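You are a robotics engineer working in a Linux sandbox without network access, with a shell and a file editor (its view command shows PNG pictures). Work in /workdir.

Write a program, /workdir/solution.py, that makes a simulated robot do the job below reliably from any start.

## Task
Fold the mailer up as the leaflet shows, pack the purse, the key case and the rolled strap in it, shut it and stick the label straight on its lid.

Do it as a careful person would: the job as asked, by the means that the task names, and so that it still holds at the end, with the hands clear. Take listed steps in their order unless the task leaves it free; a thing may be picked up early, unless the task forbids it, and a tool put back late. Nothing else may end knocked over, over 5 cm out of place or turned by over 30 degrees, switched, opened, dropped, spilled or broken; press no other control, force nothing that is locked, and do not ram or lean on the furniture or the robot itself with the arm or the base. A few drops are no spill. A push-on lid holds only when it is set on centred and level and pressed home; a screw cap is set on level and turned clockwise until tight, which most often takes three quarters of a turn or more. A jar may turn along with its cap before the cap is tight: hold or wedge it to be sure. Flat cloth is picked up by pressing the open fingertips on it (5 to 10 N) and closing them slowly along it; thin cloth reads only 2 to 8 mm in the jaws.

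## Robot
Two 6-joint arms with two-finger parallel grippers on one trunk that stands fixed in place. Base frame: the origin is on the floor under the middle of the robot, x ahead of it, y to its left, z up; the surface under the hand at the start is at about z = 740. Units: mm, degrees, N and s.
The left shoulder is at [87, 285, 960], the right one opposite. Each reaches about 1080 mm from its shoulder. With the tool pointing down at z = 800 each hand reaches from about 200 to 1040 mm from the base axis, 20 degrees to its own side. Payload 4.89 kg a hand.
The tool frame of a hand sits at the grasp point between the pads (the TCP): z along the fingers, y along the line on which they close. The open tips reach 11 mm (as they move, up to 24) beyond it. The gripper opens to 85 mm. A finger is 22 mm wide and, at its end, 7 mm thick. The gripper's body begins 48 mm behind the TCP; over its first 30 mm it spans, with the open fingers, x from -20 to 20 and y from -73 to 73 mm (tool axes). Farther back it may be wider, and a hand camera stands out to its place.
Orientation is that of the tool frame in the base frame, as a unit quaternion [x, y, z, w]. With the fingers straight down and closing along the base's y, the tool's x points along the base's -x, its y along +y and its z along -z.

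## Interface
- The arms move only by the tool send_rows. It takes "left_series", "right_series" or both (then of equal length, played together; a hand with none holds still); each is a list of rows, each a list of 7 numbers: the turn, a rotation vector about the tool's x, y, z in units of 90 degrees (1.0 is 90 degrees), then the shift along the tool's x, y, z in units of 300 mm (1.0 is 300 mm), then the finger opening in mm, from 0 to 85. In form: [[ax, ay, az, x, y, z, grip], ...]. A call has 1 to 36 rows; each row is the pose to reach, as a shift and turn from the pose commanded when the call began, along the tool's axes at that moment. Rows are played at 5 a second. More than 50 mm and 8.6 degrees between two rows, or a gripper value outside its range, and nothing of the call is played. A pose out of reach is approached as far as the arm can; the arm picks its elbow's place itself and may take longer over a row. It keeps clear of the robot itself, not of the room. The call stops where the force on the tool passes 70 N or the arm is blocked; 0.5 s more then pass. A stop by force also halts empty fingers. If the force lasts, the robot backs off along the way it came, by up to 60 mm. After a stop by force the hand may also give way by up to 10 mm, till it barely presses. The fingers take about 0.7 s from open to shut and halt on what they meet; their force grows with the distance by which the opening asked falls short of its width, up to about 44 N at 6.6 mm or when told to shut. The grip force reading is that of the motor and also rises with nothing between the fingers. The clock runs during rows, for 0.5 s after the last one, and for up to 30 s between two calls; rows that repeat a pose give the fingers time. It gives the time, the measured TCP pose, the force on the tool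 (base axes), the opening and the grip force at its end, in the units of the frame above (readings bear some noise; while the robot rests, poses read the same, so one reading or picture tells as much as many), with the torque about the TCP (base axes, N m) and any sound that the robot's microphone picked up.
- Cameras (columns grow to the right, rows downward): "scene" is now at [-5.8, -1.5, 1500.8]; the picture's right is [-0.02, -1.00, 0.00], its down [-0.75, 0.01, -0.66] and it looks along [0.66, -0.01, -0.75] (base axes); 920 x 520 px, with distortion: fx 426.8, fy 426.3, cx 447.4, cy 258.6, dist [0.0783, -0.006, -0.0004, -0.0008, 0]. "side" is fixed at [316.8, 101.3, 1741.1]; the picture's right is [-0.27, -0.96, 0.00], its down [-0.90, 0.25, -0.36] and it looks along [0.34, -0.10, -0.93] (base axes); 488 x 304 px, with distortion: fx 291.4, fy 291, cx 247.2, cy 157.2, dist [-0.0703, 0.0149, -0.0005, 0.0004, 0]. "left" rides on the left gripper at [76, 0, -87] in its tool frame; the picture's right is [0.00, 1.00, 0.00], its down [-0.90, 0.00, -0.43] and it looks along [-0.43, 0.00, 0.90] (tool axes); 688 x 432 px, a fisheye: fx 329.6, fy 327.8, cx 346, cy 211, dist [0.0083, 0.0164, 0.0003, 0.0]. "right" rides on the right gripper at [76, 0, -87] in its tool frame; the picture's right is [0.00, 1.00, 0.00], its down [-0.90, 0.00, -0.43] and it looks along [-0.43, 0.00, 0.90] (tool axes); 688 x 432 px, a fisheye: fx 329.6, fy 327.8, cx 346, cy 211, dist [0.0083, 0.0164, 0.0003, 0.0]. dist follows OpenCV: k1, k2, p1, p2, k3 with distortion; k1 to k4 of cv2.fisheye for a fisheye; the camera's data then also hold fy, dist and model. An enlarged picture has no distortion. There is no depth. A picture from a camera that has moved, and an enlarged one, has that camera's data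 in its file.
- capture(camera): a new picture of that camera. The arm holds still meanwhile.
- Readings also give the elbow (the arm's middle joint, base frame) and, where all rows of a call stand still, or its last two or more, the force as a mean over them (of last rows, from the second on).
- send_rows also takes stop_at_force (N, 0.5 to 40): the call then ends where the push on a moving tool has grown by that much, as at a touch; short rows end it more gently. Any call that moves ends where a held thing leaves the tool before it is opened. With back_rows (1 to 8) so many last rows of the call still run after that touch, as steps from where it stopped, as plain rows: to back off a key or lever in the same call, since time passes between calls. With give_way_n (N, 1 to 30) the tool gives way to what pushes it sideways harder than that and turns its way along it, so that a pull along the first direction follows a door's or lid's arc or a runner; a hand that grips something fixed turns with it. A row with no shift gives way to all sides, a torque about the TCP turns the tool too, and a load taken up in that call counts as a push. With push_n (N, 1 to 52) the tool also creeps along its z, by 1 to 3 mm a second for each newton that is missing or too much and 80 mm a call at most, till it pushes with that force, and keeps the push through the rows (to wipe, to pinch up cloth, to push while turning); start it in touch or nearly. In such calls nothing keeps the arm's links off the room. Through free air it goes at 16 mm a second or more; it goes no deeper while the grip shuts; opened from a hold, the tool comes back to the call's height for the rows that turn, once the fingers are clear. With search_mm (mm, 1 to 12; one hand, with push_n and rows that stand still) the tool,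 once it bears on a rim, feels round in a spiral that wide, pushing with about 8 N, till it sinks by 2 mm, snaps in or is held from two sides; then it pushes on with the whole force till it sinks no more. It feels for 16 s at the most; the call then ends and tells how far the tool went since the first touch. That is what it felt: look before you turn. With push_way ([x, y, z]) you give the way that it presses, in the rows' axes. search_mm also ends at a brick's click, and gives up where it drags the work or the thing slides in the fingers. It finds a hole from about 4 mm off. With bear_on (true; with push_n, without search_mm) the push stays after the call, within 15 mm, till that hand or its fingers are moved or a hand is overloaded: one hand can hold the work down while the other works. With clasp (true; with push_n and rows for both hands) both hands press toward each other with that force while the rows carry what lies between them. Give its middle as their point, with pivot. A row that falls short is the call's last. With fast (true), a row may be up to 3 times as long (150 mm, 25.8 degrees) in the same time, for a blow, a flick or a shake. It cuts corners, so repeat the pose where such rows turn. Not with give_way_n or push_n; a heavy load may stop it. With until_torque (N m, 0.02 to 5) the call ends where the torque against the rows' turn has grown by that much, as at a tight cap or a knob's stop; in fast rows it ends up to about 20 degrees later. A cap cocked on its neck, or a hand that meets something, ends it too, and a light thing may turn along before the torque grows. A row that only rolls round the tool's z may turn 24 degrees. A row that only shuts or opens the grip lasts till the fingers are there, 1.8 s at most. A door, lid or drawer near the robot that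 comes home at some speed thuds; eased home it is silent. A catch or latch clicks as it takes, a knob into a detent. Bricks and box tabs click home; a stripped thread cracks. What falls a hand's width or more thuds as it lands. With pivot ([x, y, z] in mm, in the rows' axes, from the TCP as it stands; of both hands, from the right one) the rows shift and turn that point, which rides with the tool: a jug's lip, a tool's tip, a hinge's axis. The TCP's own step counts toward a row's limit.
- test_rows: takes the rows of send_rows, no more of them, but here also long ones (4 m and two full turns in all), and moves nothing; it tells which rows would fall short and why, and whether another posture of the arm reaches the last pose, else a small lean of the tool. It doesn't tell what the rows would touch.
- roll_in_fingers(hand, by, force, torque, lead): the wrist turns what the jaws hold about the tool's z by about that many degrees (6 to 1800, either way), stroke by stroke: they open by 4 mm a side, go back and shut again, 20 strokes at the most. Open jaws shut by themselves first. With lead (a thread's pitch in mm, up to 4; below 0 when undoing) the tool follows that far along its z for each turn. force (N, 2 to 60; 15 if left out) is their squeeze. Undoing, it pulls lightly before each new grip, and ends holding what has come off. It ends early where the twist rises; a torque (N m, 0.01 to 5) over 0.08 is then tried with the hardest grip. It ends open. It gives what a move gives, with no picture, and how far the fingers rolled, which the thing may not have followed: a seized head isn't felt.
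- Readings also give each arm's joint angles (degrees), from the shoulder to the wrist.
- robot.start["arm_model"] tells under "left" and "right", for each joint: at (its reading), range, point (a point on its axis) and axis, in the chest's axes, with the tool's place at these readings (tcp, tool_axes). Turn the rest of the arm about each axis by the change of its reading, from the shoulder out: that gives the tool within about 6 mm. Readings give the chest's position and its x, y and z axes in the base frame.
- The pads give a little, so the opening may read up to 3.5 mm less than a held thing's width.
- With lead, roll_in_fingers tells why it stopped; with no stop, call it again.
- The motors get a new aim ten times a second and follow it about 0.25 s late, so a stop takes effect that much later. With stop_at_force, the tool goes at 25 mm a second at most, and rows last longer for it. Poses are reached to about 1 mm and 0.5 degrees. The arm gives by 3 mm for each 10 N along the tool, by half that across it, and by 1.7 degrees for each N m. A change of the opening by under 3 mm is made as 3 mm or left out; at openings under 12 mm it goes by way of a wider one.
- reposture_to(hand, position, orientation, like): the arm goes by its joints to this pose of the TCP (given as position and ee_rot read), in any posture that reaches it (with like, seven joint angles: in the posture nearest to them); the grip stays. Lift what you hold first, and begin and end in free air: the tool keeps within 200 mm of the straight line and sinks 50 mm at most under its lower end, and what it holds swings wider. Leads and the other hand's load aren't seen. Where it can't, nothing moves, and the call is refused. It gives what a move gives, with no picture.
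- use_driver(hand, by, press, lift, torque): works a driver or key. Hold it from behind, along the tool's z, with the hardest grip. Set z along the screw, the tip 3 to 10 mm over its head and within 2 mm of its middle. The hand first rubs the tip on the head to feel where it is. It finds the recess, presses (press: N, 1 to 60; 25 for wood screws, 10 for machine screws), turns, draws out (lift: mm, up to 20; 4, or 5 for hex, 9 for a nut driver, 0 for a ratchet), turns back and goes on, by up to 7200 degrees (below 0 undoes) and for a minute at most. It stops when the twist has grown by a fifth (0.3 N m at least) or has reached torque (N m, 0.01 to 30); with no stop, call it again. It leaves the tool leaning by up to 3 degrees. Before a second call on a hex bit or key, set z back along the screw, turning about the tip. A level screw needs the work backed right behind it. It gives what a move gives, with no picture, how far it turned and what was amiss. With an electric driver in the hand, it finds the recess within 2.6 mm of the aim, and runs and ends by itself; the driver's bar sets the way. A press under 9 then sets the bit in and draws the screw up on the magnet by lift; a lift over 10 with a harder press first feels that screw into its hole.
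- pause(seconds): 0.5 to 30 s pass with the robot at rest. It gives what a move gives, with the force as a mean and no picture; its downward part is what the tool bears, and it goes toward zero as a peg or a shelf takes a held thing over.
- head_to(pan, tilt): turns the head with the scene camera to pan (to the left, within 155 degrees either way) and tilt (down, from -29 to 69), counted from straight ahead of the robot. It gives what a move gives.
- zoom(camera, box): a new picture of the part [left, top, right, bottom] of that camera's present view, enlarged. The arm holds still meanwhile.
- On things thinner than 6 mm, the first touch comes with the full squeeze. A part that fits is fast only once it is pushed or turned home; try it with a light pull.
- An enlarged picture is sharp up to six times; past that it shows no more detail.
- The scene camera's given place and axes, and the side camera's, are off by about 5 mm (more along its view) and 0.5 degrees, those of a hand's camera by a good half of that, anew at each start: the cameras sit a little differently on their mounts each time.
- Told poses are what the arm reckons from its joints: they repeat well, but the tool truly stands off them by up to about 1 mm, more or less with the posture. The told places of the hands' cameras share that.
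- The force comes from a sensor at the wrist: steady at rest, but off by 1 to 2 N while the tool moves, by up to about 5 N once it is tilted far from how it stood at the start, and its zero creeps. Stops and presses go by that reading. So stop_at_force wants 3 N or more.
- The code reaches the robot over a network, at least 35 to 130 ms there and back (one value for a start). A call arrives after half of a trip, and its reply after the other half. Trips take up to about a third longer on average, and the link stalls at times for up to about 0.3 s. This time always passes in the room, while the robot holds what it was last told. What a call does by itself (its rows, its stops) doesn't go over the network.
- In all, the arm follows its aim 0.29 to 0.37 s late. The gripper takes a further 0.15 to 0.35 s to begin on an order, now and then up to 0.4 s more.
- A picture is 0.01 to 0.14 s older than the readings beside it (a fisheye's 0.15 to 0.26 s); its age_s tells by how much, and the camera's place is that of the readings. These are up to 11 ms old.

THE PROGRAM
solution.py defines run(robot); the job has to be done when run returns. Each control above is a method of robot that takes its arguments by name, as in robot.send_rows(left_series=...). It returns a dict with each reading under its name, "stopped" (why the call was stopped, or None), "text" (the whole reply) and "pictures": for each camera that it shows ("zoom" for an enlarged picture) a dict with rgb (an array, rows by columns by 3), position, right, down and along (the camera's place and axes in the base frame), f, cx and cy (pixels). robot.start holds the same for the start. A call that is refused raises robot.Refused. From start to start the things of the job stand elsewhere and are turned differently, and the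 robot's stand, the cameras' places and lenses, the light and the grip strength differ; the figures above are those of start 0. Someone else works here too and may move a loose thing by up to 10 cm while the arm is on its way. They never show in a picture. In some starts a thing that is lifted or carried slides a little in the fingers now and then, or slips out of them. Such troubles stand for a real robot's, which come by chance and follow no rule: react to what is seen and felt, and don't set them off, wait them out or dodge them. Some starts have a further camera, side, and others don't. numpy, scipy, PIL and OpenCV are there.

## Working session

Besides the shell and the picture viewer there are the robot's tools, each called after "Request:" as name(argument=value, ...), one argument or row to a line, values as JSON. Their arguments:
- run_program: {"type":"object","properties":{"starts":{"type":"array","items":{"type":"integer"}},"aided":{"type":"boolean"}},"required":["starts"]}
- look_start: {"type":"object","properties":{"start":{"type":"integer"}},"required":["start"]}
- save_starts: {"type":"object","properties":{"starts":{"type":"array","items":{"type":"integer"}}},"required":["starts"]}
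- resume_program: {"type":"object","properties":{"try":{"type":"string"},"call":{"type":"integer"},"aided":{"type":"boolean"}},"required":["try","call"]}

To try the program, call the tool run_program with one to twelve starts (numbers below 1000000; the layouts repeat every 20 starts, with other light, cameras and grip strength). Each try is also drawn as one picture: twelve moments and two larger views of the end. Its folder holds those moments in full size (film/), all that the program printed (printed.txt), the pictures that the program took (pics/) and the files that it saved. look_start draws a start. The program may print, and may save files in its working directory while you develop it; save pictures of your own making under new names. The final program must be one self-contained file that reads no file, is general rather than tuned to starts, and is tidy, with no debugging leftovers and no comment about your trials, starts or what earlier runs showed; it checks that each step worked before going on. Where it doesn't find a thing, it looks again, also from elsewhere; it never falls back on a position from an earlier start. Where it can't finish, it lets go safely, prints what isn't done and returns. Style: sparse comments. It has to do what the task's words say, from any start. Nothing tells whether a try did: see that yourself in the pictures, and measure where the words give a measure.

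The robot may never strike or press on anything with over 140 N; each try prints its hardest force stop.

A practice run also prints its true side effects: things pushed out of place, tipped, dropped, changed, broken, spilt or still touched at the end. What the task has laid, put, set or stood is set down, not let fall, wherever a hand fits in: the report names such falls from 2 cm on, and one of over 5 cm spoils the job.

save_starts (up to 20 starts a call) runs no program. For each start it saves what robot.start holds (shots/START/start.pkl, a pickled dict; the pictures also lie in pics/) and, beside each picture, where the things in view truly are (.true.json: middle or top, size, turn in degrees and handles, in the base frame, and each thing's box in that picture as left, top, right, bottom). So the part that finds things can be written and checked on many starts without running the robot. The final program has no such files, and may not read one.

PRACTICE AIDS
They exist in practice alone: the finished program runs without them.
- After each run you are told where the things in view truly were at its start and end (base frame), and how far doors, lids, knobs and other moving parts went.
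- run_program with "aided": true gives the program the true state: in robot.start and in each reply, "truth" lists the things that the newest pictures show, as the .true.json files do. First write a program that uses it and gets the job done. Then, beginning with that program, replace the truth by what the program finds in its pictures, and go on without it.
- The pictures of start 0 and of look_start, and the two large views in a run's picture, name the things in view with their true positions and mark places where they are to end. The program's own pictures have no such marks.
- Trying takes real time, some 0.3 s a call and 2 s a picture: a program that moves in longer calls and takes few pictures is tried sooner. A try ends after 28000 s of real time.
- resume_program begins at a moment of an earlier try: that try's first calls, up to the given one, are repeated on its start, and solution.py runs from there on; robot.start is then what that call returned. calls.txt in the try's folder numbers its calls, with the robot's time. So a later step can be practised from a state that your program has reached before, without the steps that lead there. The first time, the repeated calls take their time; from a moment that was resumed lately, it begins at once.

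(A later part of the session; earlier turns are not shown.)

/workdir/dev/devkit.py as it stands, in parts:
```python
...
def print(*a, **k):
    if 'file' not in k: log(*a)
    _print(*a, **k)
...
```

View /workdir/pics/m.png

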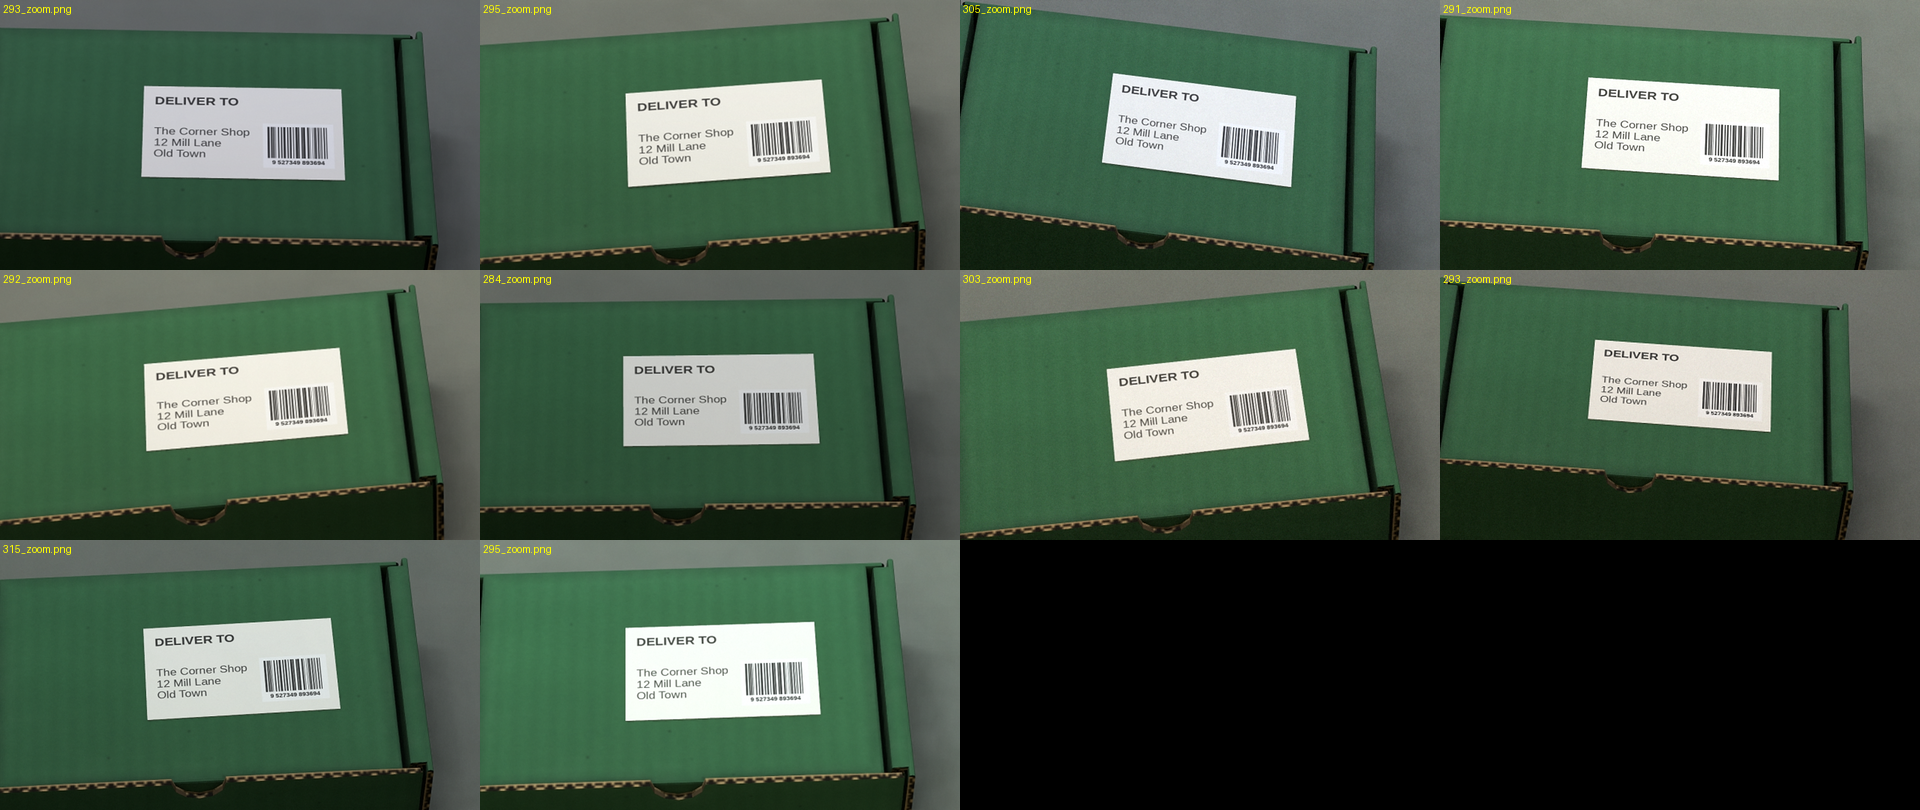

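```bash
cd /workdir; sed -n 1,520p solution.py
```

```text
"""Fold a roll-end mailer, pack it, shut it and label it with two arms.

Work is planned in the mailer's frame: u to the right, v toward the lid, w up from the table.
"""
import copy
import re
from collections import namedtuple
from contextlib import suppress

import cv2
import numpy as np
from scipy.spatial.transform import Rotation

HANDS = ("left", "right")
HAND = SIDE = {-1: "left", 1: "right"}
UP = np.array([0.0, 0.0, 1.0])
TABLE = 740.0


class Trouble(Exception):
    pass


def unit(v):
    v = np.asarray(v, float)
    return v / np.linalg.norm(v)


def turn(axis, degrees):
    return cv2.Rodrigues(unit(axis) * np.radians(degrees))[0]


def wrap(degrees, period=360.0):
    return (degrees + period / 2) % period - period / 2


def stance(roll=0.0, lean_u=0.0, lean_v=0.0):
    """Tool orientation: fingers down, camera toward -v, rolled about w, the wrist then leant along u and v."""
    down = turn(UP, roll) @ np.array([[0.0, -1.0, 0.0], [-1.0, 0.0, 0.0], [0.0, 0.0, -1.0]])
    return Rotation.from_rotvec(np.radians([-lean_v, lean_u, 0.0])).as_matrix() @ down


def tip_reach(grip):
    """How far the fingertips stand beyond the TCP."""
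    return np.sqrt(57.5 ** 2 - (37 - (85.4 - grip) / 2) ** 2) - 33


def finger_points(grip, side):
    """Points on one finger and its links, in tool axes from the middle between the tips."""
    depths = np.r_[0, 0.7, 1.5, 3, 5, 6, 7:95:1.5]
    outer = np.interp(depths, [0, 6, 7, 39, 49, 94], [grip / 2 + 6.5, grip / 2 + 6.5, grip / 2 + 13, grip / 2 + 13,
                                                      30 + 0.42 * grip, 62 + 0.13 * grip])
    wide = np.interp(depths, [0, 0.7, 1.5, 3, 5, 39, 44, 69, 94], [6, 8.5, 9.6, 10.6, 11, 11, 13, 19, 28])
    return np.array([[x * w, side * (grip / 2 + y * (o - grip / 2)), -d]
                     for d, o, w in zip(depths, outer, wide) for x in (-1, 0, 1) for y in (0, 0.5, 1)])


def inside(outline, points):
    """Which points lie in a convex outline."""
    edges = np.roll(outline, -1, 0) - outline
    rel = points[:, None, :] - outline
    cross = edges[:, 0] * rel[..., 1] - edges[:, 1] * rel[..., 0]
    return (cross >= 0).all(1) | (cross <= 0).all(1)


# ---------------------------------------------------------------- the mailer

CARD = 3.0


def mirrored(half):
    return half + [(-u, v) for u, v in half[::-1]]


def build_net():
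    """name: (parent, a point of the crease, direction away from the crease, outline), all as the blank lies flat."""
    net = {
        "floor": (None, (0, 0), (0, 1), mirrored([(93.3, -54), (93.3, 54)])),
        "front": ("floor", (0, -54), (0, -1), mirrored([(89.9, -108.8), (89.9, -54)])),
        "back": ("floor", (0, 54), (0, 1), mirrored([(89.9, 54), (89.9, 109)])),
        "lid": ("back", (0, 109), (0, 1), mirrored([(82, 109), (82, 213.6)])),
        "tuck": ("lid", (0, 213.6), (0, 1), mirrored([(77.3, 213.6), (77.3, 241), (75.4, 249), (70.7, 255.6),
                                                      (63.8, 260.2), (55.4, 262.1)])),
    }
    ear = [(89.9, 57.4), (139.7, 57.4), (139.7, 90.6), (115, 104.7), (89.9, 106.8)]
    parts = {
        "front ear": ("front", 89.9, [(u, -v) for u, v in ear]),
        "back ear": ("back", 89.9, ear),
        "outer": ("floor", 93.3, [(93.3, -55), (148.2, -55), (148.2, 55), (93.3, 55)]),
        "top": ("{} outer", 148.2, [(148.2, -51.3), (155.1, -51.3), (155.1, 51.3), (148.2, 51.3)]),
        "inner": ("{} top", 155.1, [(155.1, -51.2), (208, -48.3), (208, 48.3), (155.1, 51.2)]),
        "wing": ("lid", 82, [(82, 111), (95.5, 115.7), (104.4, 122.3), (113.5, 132.4), (121, 143.4), (127.8, 156),
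                             (127.8, 191), (82, 206.7)]),
    }
    for s, side in SIDE.items():
        for name, (parent, crease, outline) in parts.items():
            net[f"{side} {name}"] = (parent.format(side), (s * crease, 0), (s, 0), [(s * u, v) for u, v in outline])
    return {k: (p, np.array([*o, 0.0]), np.array([*d, 0.0]), np.array(e, float)) for k, (p, o, d, e) in net.items()}


NET = build_net()


def panel_pose(name, folds):
    """Rotation and shift that take a panel's flat mid-plane into the mailer's frame."""
    parent, origin, away, _ = NET[name]
    if parent is None:
        return np.eye(3), UP * CARD / 2
    R, t = panel_pose(parent, folds)
    fold = turn(np.cross(away, UP), folds.get(name, 0.0))
    return R @ fold, t + R @ (origin - fold @ origin)


def on_panel(name, folds, u, v, off=0.0):
    R, t = panel_pose(name, folds)
    return R @ [u, v, off] + t


def touching(name, folds, at, R, grip=0.0, finger=0, gap=0.0, also=()):
    """Where the tips are when the hand bears on a panel's outer face, one tip (or both) over the flat point `at`."""
    cloud = np.vstack([finger_points(grip, s) for s in ((finger,) if finger else (-1, 1))])
    cloud = cloud[cloud[:, 2] > -40]
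    tip = np.array([0, finger * (grip / 2 + 3.2), 0])
    P, t = panel_pose(name, folds)
    local = (cloud - tip) @ R.T @ P
    over = np.any([inside(NET[n][3], local[:, :2] + at) for n in (name, *also)], axis=0)
    return P @ [*at, -CARD / 2 - gap - local[over, 2].max()] + t - R @ tip


# ---------------------------------------------------------------- moving the hands

class Rig:
    """Moves the fingertips along waypoints (place, orientation, opening) given in a frame on the table."""

    def __init__(self, robot):
        self.robot = robot
        self.reply = robot.start
        self.clicks = 0
        self.set_frame(0, 0, -90)
        self.aim = {h: self.measured(h) for h in HANDS}
        self.grip = {h: float(np.clip(robot.start[h + "_grip_width"], 0, 85)) for h in HANDS}

    def set_frame(self, x, y, yaw):
        self.place = np.array([x, y, yaw], float)
        self.origin, self.axes = np.array([x, y, TABLE]), turn(UP, yaw)

    def local(self, place):
        """Shift and turn from the frame to a place (x, y, yaw) on the table."""
        return self.axes.T @ np.r_[place[:2] - self.place[:2], 0], wrap(place[2] - self.place[2])

    def measured(self, hand):
        return (np.array(self.reply[hand + "_position"], float),
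                Rotation.from_quat(self.reply[hand + "_ee_rot"]).as_matrix())

    def tip(self, hand):
        p, R = self.aim[hand]
        return self.axes.T @ (p + R[:, 2] * tip_reach(self.grip[hand]) - self.origin)

    def attitude(self, hand):
        return self.axes.T @ self.aim[hand][1]

    def force(self, hand):
        return self.axes.T @ np.array(self.reply[hand + "_force"])

    def width(self, hand):
        return self.reply[hand + "_grip_width"]

    def resync(self, hand, loaded=False):
        p, R = self.measured(hand)
        load = R.T @ np.array(self.reply[hand + "_force"])
        self.aim[hand] = (p - R @ (load * [0.15, 0.15, 0.3]) * loaded, R)

    def rows(self, hand, waypoints, step, swing):
        tip, R, grip = self.tip(hand), self.attitude(hand), self.grip[hand]
        out = []
        for point in waypoints:
            to, R1, grip1 = (*point, None, None)[:3]
            to = tip if to is None else np.asarray(to, float)
            R1 = R if R1 is None else R1
            grip1 = grip if grip1 is None else float(grip1)
            spin = Rotation.from_matrix(R.T @ R1).as_rotvec()
            span = np.linalg.norm(to - tip) + abs(tip_reach(grip1) - tip_reach(grip))
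            n = max(1, int(np.ceil(max(span / step, np.degrees(np.linalg.norm(spin)) / swing) - 1e-6)))
            for f in np.arange(1, n + 1) / n:
                Ri = self.axes @ R @ Rotation.from_rotvec(spin * f).as_matrix()
                g = grip + (grip1 - grip) * f
                out.append((self.origin + self.axes @ (tip + (to - tip) * f) - Ri[:, 2] * tip_reach(g), Ri, g))
            tip, R, grip = to, R1, grip1
        return out

    def series(self, hand, rows):
        p0, R0 = self.aim[hand]
        return [[*(Rotation.from_matrix(R0.T @ R).as_rotvec() / (np.pi / 2)).tolist(),
                 *(R0.T @ (p - p0) / 300).tolist(), float(g)] for p, R, g in rows]

    def move(self, paths, step=44.0, swing=8.3, carrying=False, **options):
        """paths: hand -> waypoints, played together. Returns why the move stopped early, if it did."""
        plans = {h: self.rows(h, w, step, swing) for h, w in paths.items()}
        count = max(map(len, plans.values()))
        for rows in plans.values():
            rows += [rows[-1]] * (count - len(rows))
        if "push_way" in options:
            options["push_way"] = (self.attitude(next(iter(plans))).T @ unit(options["push_way"])).tolist()
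        done = 0
        for _ in range(20):
            chunk = {h: rows[done:done + 36] for h, rows in plans.items()}
            self.note(self.robot.send_rows(**{h + "_series": self.series(h, r) for h, r in chunk.items()}, **options))
            stopped, short = self.reply["stopped"], "out of reach" in self.reply["text"]
            for h, rows in chunk.items():
                self.aim[h], self.grip[h] = rows[-1][:2], rows[-1][2]
                rests = len(rows) > 2 and np.allclose(rows[-1][0], rows[-3][0])
                free = rests and self.tip(h)[2] > 100 and np.linalg.norm(self.force(h)) < 3
                if free or stopped or short or "push_n" in options:
                    self.resync(h, loaded="push_n" in options)
            if stopped and "held thing" in stopped and not carrying:
                # Fingertips that only bear on the card count as holding it: go on from where the hands are.
                row = int(re.search(r"row (\d+)", stopped).group(1))
                gaps = [max(np.linalg.norm(rows[i][0] - self.aim[h][0]) for h, rows in chunk.items())
                        for i in range(row)]
                done += row - 1 - int(np.argmin(gaps[::-1]))
            elif short or re.search("passed its limit|block", stopped or ""):
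                raise Trouble(stopped or "a pose was out of reach")
            elif stopped or done + 36 >= count:
                return stopped
            else:
                done += 36
        raise Trouble("the move keeps stopping")

    def note(self, reply):
        self.reply = {**self.reply, **reply}
        self.clicks += sum(line.count("click") for line in reply["text"].splitlines() if line.startswith("heard"))

    def go(self, hand, *waypoints, **options):
        return self.move({hand: waypoints}, **options)

    def bear(self, hand, newtons, rows=6):
        self.go(hand, *[(None,)] * rows, push_n=newtons, push_way=-UP, bear_on=True)

    def press(self, hand, u, v, R, newtons, height=CARD):
        """Holds the card down with the shut fingers."""
        self.go(hand, ([u, v, height + 65], R, 0), ([u, v, height + 17],), ([u, v, height + 3],), (None,))
        self.bear(hand, newtons)

    def lift(self, hand, height):
        self.resync(hand)
        self.go(hand, (self.tip(hand) + UP * 15,), ([*self.tip(hand)[:2], height],), (None,), (None,))
        self.resync(hand)

    def unwind(self, hand, position):
        """Goes by the joints to a place in the base frame, in the posture that the arm began in."""
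        start = self.robot.start
        self.note(self.robot.reposture_to(hand=hand, position=position, orientation=[0, 1, 0, 0],
                                          like=list(start[hand + "_joint angles"])))
        self.resync(hand)

    def wait(self, seconds):
        self.note(self.robot.pause(seconds=seconds))


# ---------------------------------------------------------------- pictures

# log(red / green) and log(blue / green) of the colours on the table
HUES = {"grey": (0, 0), "green": (-0.38, -0.24), "teal": (-0.5, 0.08), "wood": (0.12, -0.27), "tan": (0.31, -0.55),
        "orange": (0.62, -0.62), "red": (0.9, -0.2), "blue": (-0.27, 0.36)}


class View:
    """A picture with its camera."""

    def __init__(self, picture, tint=(0.0, 0.0)):
        self.rgb, self.tint = picture["rgb"], np.float32(tint)
        self.position = np.array(picture["position"], float)
        self.axes = np.array([picture[k] for k in ("right", "down", "along")], float)
        self.focal = np.array([picture["f"], picture.get("fy") or picture["f"]], float)
        self.centre = np.array([picture["cx"], picture["cy"]], float)
        self.dist, self.fisheye = picture.get("dist"), picture.get("model") == "fisheye"
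        self.maps = {}

    def corrected(self, fix):
        """The view with its camera shifted (mm) and turned (degrees) in its own axes."""
        view = copy.copy(self)
        view.position = self.position + fix[:3] @ self.axes
        view.axes = cv2.Rodrigues(np.radians(fix[3:]))[0] @ self.axes
        return view

    def project(self, points):
        d = (np.asarray(points, float) - self.position) @ self.axes.T
        k = self.dist
        if self.fisheye:
            r = np.hypot(d[..., 0], d[..., 1]) + 1e-9
            t = np.arctan2(r, d[..., 2])
            q = d[..., :2] * (t * (1 + k[0] * t ** 2 + k[1] * t ** 4 + k[2] * t ** 6 + k[3] * t ** 8) / r)[..., None]
        else:
            q = d[..., :2] / np.maximum(d[..., 2:], 1.0)
            if k is not None:
                a, b = q[..., 0], q[..., 1]
                r2 = np.minimum(a * a + b * b, 4)
                s = 1 + k[0] * r2 + k[1] * r2 ** 2 + k[4] * r2 ** 3
                q = np.stack([a * s + 2 * k[2] * a * b + k[3] * (r2 + 2 * a * a),
                              b * s + k[2] * (r2 + 2 * b * b) + 2 * k[3] * a * b], -1)
        return q * self.focal + self.centre

    def sample(self, points, image):
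        return pick(image, self.project(points))

    def chroma(self):
        level = np.log(cv2.GaussianBlur(self.rgb.astype(np.float32), (0, 0), 0.7) + 15)
        return level[..., ::2] - level[..., 1:2] - self.tint

    def likeness(self, colour):
        """0 to 1 for each pixel."""
        if colour not in self.maps:
            if colour == "white":
                level = self.rgb.min(2).astype(np.float32)
                like = (level / np.percentile(level, 99.7) - 0.55) / 0.3
            else:
                own = np.float32(HUES[colour])
                off = self.chroma() - own
                like = np.min([1 + off @ (own - h) / np.sum((own - h) ** 2)
                               for h in np.float32([h for k, h in HUES.items() if k != colour])], 0)
            self.maps[colour] = np.clip(like, 0, 1).astype(np.float32)
        return self.maps[colour]


def pick(image, pixels):
    """Values of an image at an array of pixel places; zero outside it."""
    q = np.clip(pixels, -9, 9999).astype(np.float32)
    out = cv2.remap(image, q if q.ndim == 3 else q.reshape(1, -1, 2), None, cv2.INTER_LINEAR)
    return out.reshape(q.shape[:-1] + out.shape[2:])


def grid(xs, ys, z):
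    X, Y = np.meshgrid(xs, ys, indexing="ij")
    return np.stack([X, Y, np.full(X.shape, float(z))], -1)


def paint(shape, outlines):
    mask = np.zeros(shape[:2], np.uint8)
    for outline in outlines:
        cv2.fillPoly(mask, [np.int32(np.clip(outline, -9999, 9999) * 8)], 1, shift=3)
    return mask


# ---------------------------------------------------------------- shapes, and finding them

def beaded(outline, pitch=3.0):
    """Points along a closed outline."""
    outline = np.array(outline, float)
    return np.vstack([np.linspace(a, b, int(np.linalg.norm(b - a) / pitch) + 1, endpoint=False)
                      for a, b in zip(outline, np.roll(outline, -1, 0))])


def oblong(long, wide, radius=0.1):
    arc = np.radians(np.linspace(0, 90, 7 if radius > 1 else 1))
    return beaded([(s * (long / 2 - radius) + radius * np.cos(a + n * np.pi / 2),
                    t * (wide / 2 - radius) + radius * np.sin(a + n * np.pi / 2))
                   for n, (s, t) in enumerate([(1, 1), (-1, 1), (-1, -1), (1, -1)]) for a in arc], 2.0)


RIMS = {name: beaded(panel[3]) for name, panel in NET.items()}


def placed(place, points):
    return np.asarray(points, float) @ turn(UP, place[2]).T + [place[0], place[1], TABLE]


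def prism(outline, *heights):
    """A shape gives its faces in the base frame for a place (x, y, yaw) and an eye."""
    faces = [np.c_[outline, np.full(len(outline), h)] for h in heights]
    return lambda place, eye: [placed(place, face) for face in faces]


def mailer(folds, free=(), panels=tuple(NET)):
    """The green faces of the mailer; the angles of the free folds follow x, y and yaw in the place."""
    def faces(place, eye):
        now = {**folds, **dict(zip(free, place[3:]))}
        Q, origin = turn(UP, place[2]), placed(place, [0, 0, 0])
        out = []
        for name in panels:
            P, t = panel_pose(name, now)
            P, t = Q @ P, Q @ t + origin
            out.append(RIMS[name] @ P[:, :2].T + t + P[:, 2] * np.sign((eye - t) @ P[:, 2]) * CARD / 2)
        return out
    return faces


def search(view, colour, shape, around, span, yaws, step, height):
    """The place within `span` at which a shape's silhouette best covers a colour, and its score (up to 1)."""
    def cast(faces):
        z = TABLE + height - view.position[2]
        return [(view.position + (f - view.position) * z / (f[:, 2:] - view.position[2]))[:, :2] - around[:2]
                for f in faces]

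    outlines = [cast(shape([*around[:2], yaw, *around[3:]], view.position)) for yaw in yaws]
    half = int(max(np.abs(f).max() for faces in outlines for f in faces) / step) + 5
    xs, ys = (np.arange(-n, n + 1) * step for n in (np.broadcast_to(span, 2) / step).astype(int) + half)
    top = view.sample(grid(around[0] + xs, around[1] + ys, TABLE + height), view.likeness(colour))
    best = (None, -1)
    for yaw, faces in zip(yaws, outlines):
        body = paint((2 * half + 1,) * 2, [f[:, ::-1] / step + half for f in faces])
        band = cv2.dilate(body, np.ones((7, 7), np.uint8)) - body
        scores = cv2.matchTemplate(top, np.float32(body / body.sum() - band / band.sum()), cv2.TM_CCORR)
        _, score, _, (j, i) = cv2.minMaxLoc(scores)
        if score > best[1]:
            best = (np.array([around[0] + xs[i + half], around[1] + ys[j + half], yaw, *around[3:]]), score)
    return best


def find_edges(view, colour, faces, reach):
    """Pairs silhouette points with the colour's edges within `reach` mm. Gives the misfit (mm) as a function of
    the view and the faces, and the number of points looked at."""
    outlines = [view.project(f) for f in faces]
    mask = paint(view.rgb.shape, outlines)
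    normals = []
    for q in outlines:
        along = np.roll(q, -1, 0) - np.roll(q, 1, 0)
        across = along[:, ::-1] * [1, -1] / (np.linalg.norm(along, axis=1, keepdims=True) + 1e-9)
        normals.append(across * np.sign(np.sum(across * (q - q.mean(0)))))
    q, normals = np.vstack(outlines), np.vstack(normals)
    scale = view.focal[0] / np.linalg.norm(faces[0].mean(0) - view.position)
    wide, far = max(2, int(1.2 * scale)), int(reach * scale) + 1
    free = ~pick(mask, q[:, None] + normals[:, None] * np.arange(2, 2 * wide + 3)[:, None]).any(1)
    shown = ((q > 2 * wide) & (q < np.array(mask.shape[::-1]) - 2 * wide)).all(1)
    chosen = np.flatnonzero(free & shown)
    if not len(chosen):
        return (lambda view, faces: np.zeros(0)), 1
    steps = np.arange(-far - wide, far + wide + 1)
    sums = np.cumsum(pick(view.likeness(colour), q[chosen, None] + normals[chosen, None] * steps[:, None]), 1)
    drop = (2 * sums[:, wide:-wide] - sums[:, :-2 * wide] - sums[:, 2 * wide:]) / wide
    offsets = steps[wide:-wide] + 0.5
    peak = np.argmax(drop * (1 - 0.3 * np.abs(offsets) / far), 1)
    weight = np.maximum(drop - 0.6 * drop[np.arange(len(peak)), peak, None], 0)
    weight *= np.abs(np.arange(len(offsets)) - peak[:, None]) <= wide
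    good = (drop[np.arange(len(peak)), peak] > 0.35) & (peak > 0) & (peak < len(offsets) - 1)
    kept = chosen[good]
    targets = q[kept] + normals[kept] * (weight[good] @ offsets / weight[good].sum(1))[:, None]
    return (lambda view, faces: np.sum((view.project(np.vstack(faces)[kept]) - targets) * normals[kept], 1) / scale,
            len(chosen))


def solve(errors, x, pull, soft):
    """Robust least squares; `pull` draws each unknown toward zero."""
    for _ in range(2):
        now = errors(x)
        slopes = np.array([errors(x + d) - now for d in np.eye(len(x)) * 0.01]).T / 0.01
        step = np.zeros(len(x))
        for ease in (8, 4, 2, 1, 1, 1):
            weighted = slopes.T / (1 + ((now + slopes @ step) / (soft * ease)) ** 2)
            step = -np.linalg.solve(weighted @ slopes + np.diag(pull ** 2), weighted @ now + pull ** 2 * x)
        x = x + step
    return x


def refine(view, colour, shapes, place, reaches=(8, 3, 2)):
    """Fits the silhouettes of shapes to a colour's edges. Gives their place and the share of them that fits."""
    def errors(at):
        return np.concatenate([misfit(view, shape(at, view.position)) for shape, misfit in zip(shapes, misfits)])

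    place = np.array(place, float)
    for reach in reaches:
        misfits, counts = zip(*(find_edges(view, colour, shape(place, view.position), reach) for shape in shapes))
        place += solve(lambda d: errors(place + d), 0 * place, 0 * place + 0.1, reach / 3)
    return place, np.sum(np.abs(errors(place)) < 1.2) / sum(counts)


def fold_angle(view, place, folds, name):
    """The angle at which a panel's brown cut edge shows, or None."""
    scale = view.focal[0] / np.linalg.norm(placed(place, UP) - view.position)
    redness = cv2.GaussianBlur(view.chroma()[..., 0], (0, 0), 0.6 * scale)
    lines = cv2.morphologyEx(redness, cv2.MORPH_TOPHAT, np.ones((2 * int(3 * scale) + 1,) * 2, np.uint8))
    lines = cv2.GaussianBlur(np.minimum(lines, 0.4), (0, 0), scale)
    rim = RIMS[name]
    along = np.roll(rim, -1, 0) - rim
    rim = rim[(np.abs(along[:, 0]) > np.abs(along[:, 1])) & (np.abs(rim[:, 1]) > abs(rim[:, 1].mean()))]
    angles = np.arange(-40, 130, 2)
    poses = [panel_pose(name, {**folds, name: angle}) for angle in angles]
    scores = [view.sample(placed(place, rim @ P[:, :2].T + t), lines).mean() for P, t in poses]
    return angles[np.argmax(scores)] if max(scores) > 0.07 else None


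def lid_angle(view, place, folds):
    """The angle at which the lid best fills the green of a view from the side."""
    def misfit(angle):
        faces = mailer({**folds, "lid": angle, "tuck": np.interp(angle, [62, 70], [48, 92])})(place, view.position)
        return np.abs(paint(view.rgb.shape, map(view.project, faces)) - view.likeness("green")).mean()
    return min(range(-9, 91, 3), key=misfit)


class Eyes:
    """Takes pictures, with each camera's mounting error and colour cast taken out."""

    def __init__(self, rig):
        self.rig = rig
        self.fix = {c: np.zeros(6) for c in ("scene", *HANDS)}
        self.tint = {c: np.zeros(2) for c in self.fix}
        self.whole = {c: View(rig.robot.start["pictures"][c]) for c in self.fix}
        self.mount = {}
        for hand in HANDS:
            p, R = rig.measured(hand)
            self.mount[hand] = R.T @ (self.whole[hand].position - p), self.whole[hand].axes @ R

    def taken(self, camera, reply, key):
        self.rig.note(reply)
        return View(reply["pictures"][key], self.tint[camera]).corrected(self.fix[camera])

    def capture(self, camera):
        reply = self.rig.robot.capture(camera=camera)
        self.whole[camera] = View(reply["pictures"][camera])
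        return self.taken(camera, reply, camera)

    def zoom(self, camera, points, margin=20):
        """An enlarged picture of some points in the base frame."""
        whole = self.whole[camera]
        if camera in HANDS:
            p, R = self.rig.measured(camera)
            whole.position, whole.axes = p + R @ self.mount[camera][0], self.mount[camera][1] @ R.T
        around = np.vstack([np.asarray(points) + d for d in np.r_[np.eye(3), -np.eye(3)] * margin])
        q, size = whole.corrected(self.fix[camera]).project(around), np.array(whole.rgb.shape[1::-1])
        low = np.clip(q.min(0), 0, size - 40)
        box = [int(x) for x in (*low, *np.clip(q.max(0), low + 40, size))]
```

```bash
cd /workdir; grep -n '#' solution.py; echo ---; grep -nE 'open\(|imread|imwrite|pickle|truth|print\(|np\.load|np\.save' solution.py; echo ---; python3 -m pyflakes solution.py 2>&1 | head; python3 -c "import ast;ast.parse(open('solution.py').read());print('ok')"; cmp solution.py dev/final_108.py && echo unchanged; tail -75 solution.py
```

```text
66:# ---------------------------------------------------------------- the mailer
130:# ---------------------------------------------------------------- moving the hands
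216:                # Fingertips that only bear on the card count as holding it: go on from where the hands are.
260:# ---------------------------------------------------------------- pictures
262:# log(red / green) and log(blue / green) of the colours on the table
344:# ---------------------------------------------------------------- shapes, and finding them
535:        # Unknowns: a small error for each look, one for each mount, the blank's place and each look's edge blur.
580:# ---------------------------------------------------------------- the ways of the fingertips
738:# ---------------------------------------------------------------- the job
748:# name: colour, shape, height at which it is sought, least score
753:GATE = np.array([-215, -25, 90.0])  # on the way from the board to the box, clear of the lid's wing
778:    # ------------------------------------------------------------ looking
863:    # ------------------------------------------------------------ placing the mailer
950:    # ------------------------------------------------------------ folding
1018:        # Where the table is near, the wrist clears its own shoulder only close to the middle.
1036:        # The leaning jaws draw the inner wall down by a fingertip alone; a flat pinch would slant its top.
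1061:    # ------------------------------------------------------------ packing
1149:        # Tilting about the outer edge sets that edge down first and keeps the hand off the side wall.
1180:    # ------------------------------------------------------------ shutting
1246:    # ------------------------------------------------------------ labelling
1338:    # ------------------------------------------------------------ the whole
---
1207:    def reopen(self):
1223:            self.reopen()
1389:                print(f"Trying to {name}: {trouble}")
1393:                print(f"Taking the hands clear: {trouble}")
1402:            print("Not done:", ", ".join(name for name, *_ in steps[n:]))
1404:    print("The mailer is folded, packed, shut and labelled.")
---
python3.13: No module named pyflakes
ok
unchanged
            rig.lift("right", 80)
        rig.go("right", self.aside(1))
        rig.lift("left", 130)
        self.park()
        self.look()
        shift, spin, share = self.sight_label("scene", prism(LABEL, LID_TOP), LID_TOP)
        check(share > 0.7 and abs(spin) < 5 and np.linalg.norm(shift) < 15, "the label isn't flat and straight")

    # ------------------------------------------------------------ the whole

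    def steps(self):
        return [("survey the table", self.survey),
                ("crease the back", self.crease_back),
                ("fold up the front wall", self.fold_front),
                ("fold up the back wall", self.fold_back),
                ("fold in the right front ear", self.fold_front_ear, 1),
                ("fold in the right back ear", self.fold_back_ear, 1),
                ("fold in the left front ear", self.fold_front_ear, -1),
                ("fold in the left back ear", self.fold_back_ear, -1),
                ("raise the left side", self.raise_side, -1),
                ("raise the right side", self.raise_side, 1),
                ("roll in the right side", self.roll_in, 1),
                ("roll in the left side", self.roll_in, -1),
                ("move the box back from the edge", self.set_back),
                *[(f"pack the {name}", self.pack, name) for name in ITEMS],
                ("fold the tuck flap", self.fold_tuck),
                ("fold the right wing", self.fold_wing, 1),
                ("fold the left wing", self.fold_wing, -1),
                ("shut the lid", self.shut),
                ("lay the label on the lid", self.lay_label),
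                ("rub the label down", self.smooth_label)]

    def withdraw(self):
        """Sets down or lets go of what the hands hold and takes them clear, the one that steadies the mailer last."""
        rig, last, self.holder = self.rig, self.holder or -1, 0
        for hand in (HAND[-last], HAND[last]):
            rig.resync(hand)
            width = rig.width(hand)
            if width > rig.grip[hand] + 3 and width > 15:
                rig.go(hand, ([*rig.tip(hand)[:2], 4],), stop_at_force=4, carrying=True)
            if width > rig.grip[hand] + 0.8:
                rig.go(hand, (None, None, min(85, max(24, width + 8))), *STILL)
            with suppress(Trouble):
                rig.go(hand, (rig.tip(hand) - rig.attitude(hand)[:, 2] * 70,), *STILL)
        try:
            self.park()
        except Trouble:
            for s, hand in HAND.items():
                rig.unwind(hand, [540, -s * 420, TABLE + 330])

    def attempt(self, name, step, *args):
        """Tries a step a few times, finding everything anew after each failure."""
        for again in range(6 if step == self.pack else 4):
            try:
                if again and self.edge:
                    self.find_all(self.places)
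                step(*args)
                return True
            except Exception as trouble:
                print(f"Trying to {name}: {trouble}")
            try:
                self.withdraw()
            except Exception as trouble:
                print(f"Taking the hands clear: {trouble}")
        return False


def run(robot):
    job = Job(robot)
    steps = job.steps()
    for n, step in enumerate(steps):
        if not job.attempt(*step):
            print("Not done:", ", ".join(name for name, *_ in steps[n:]))
            return
    print("The mailer is folded, packed, shut and labelled.")
```

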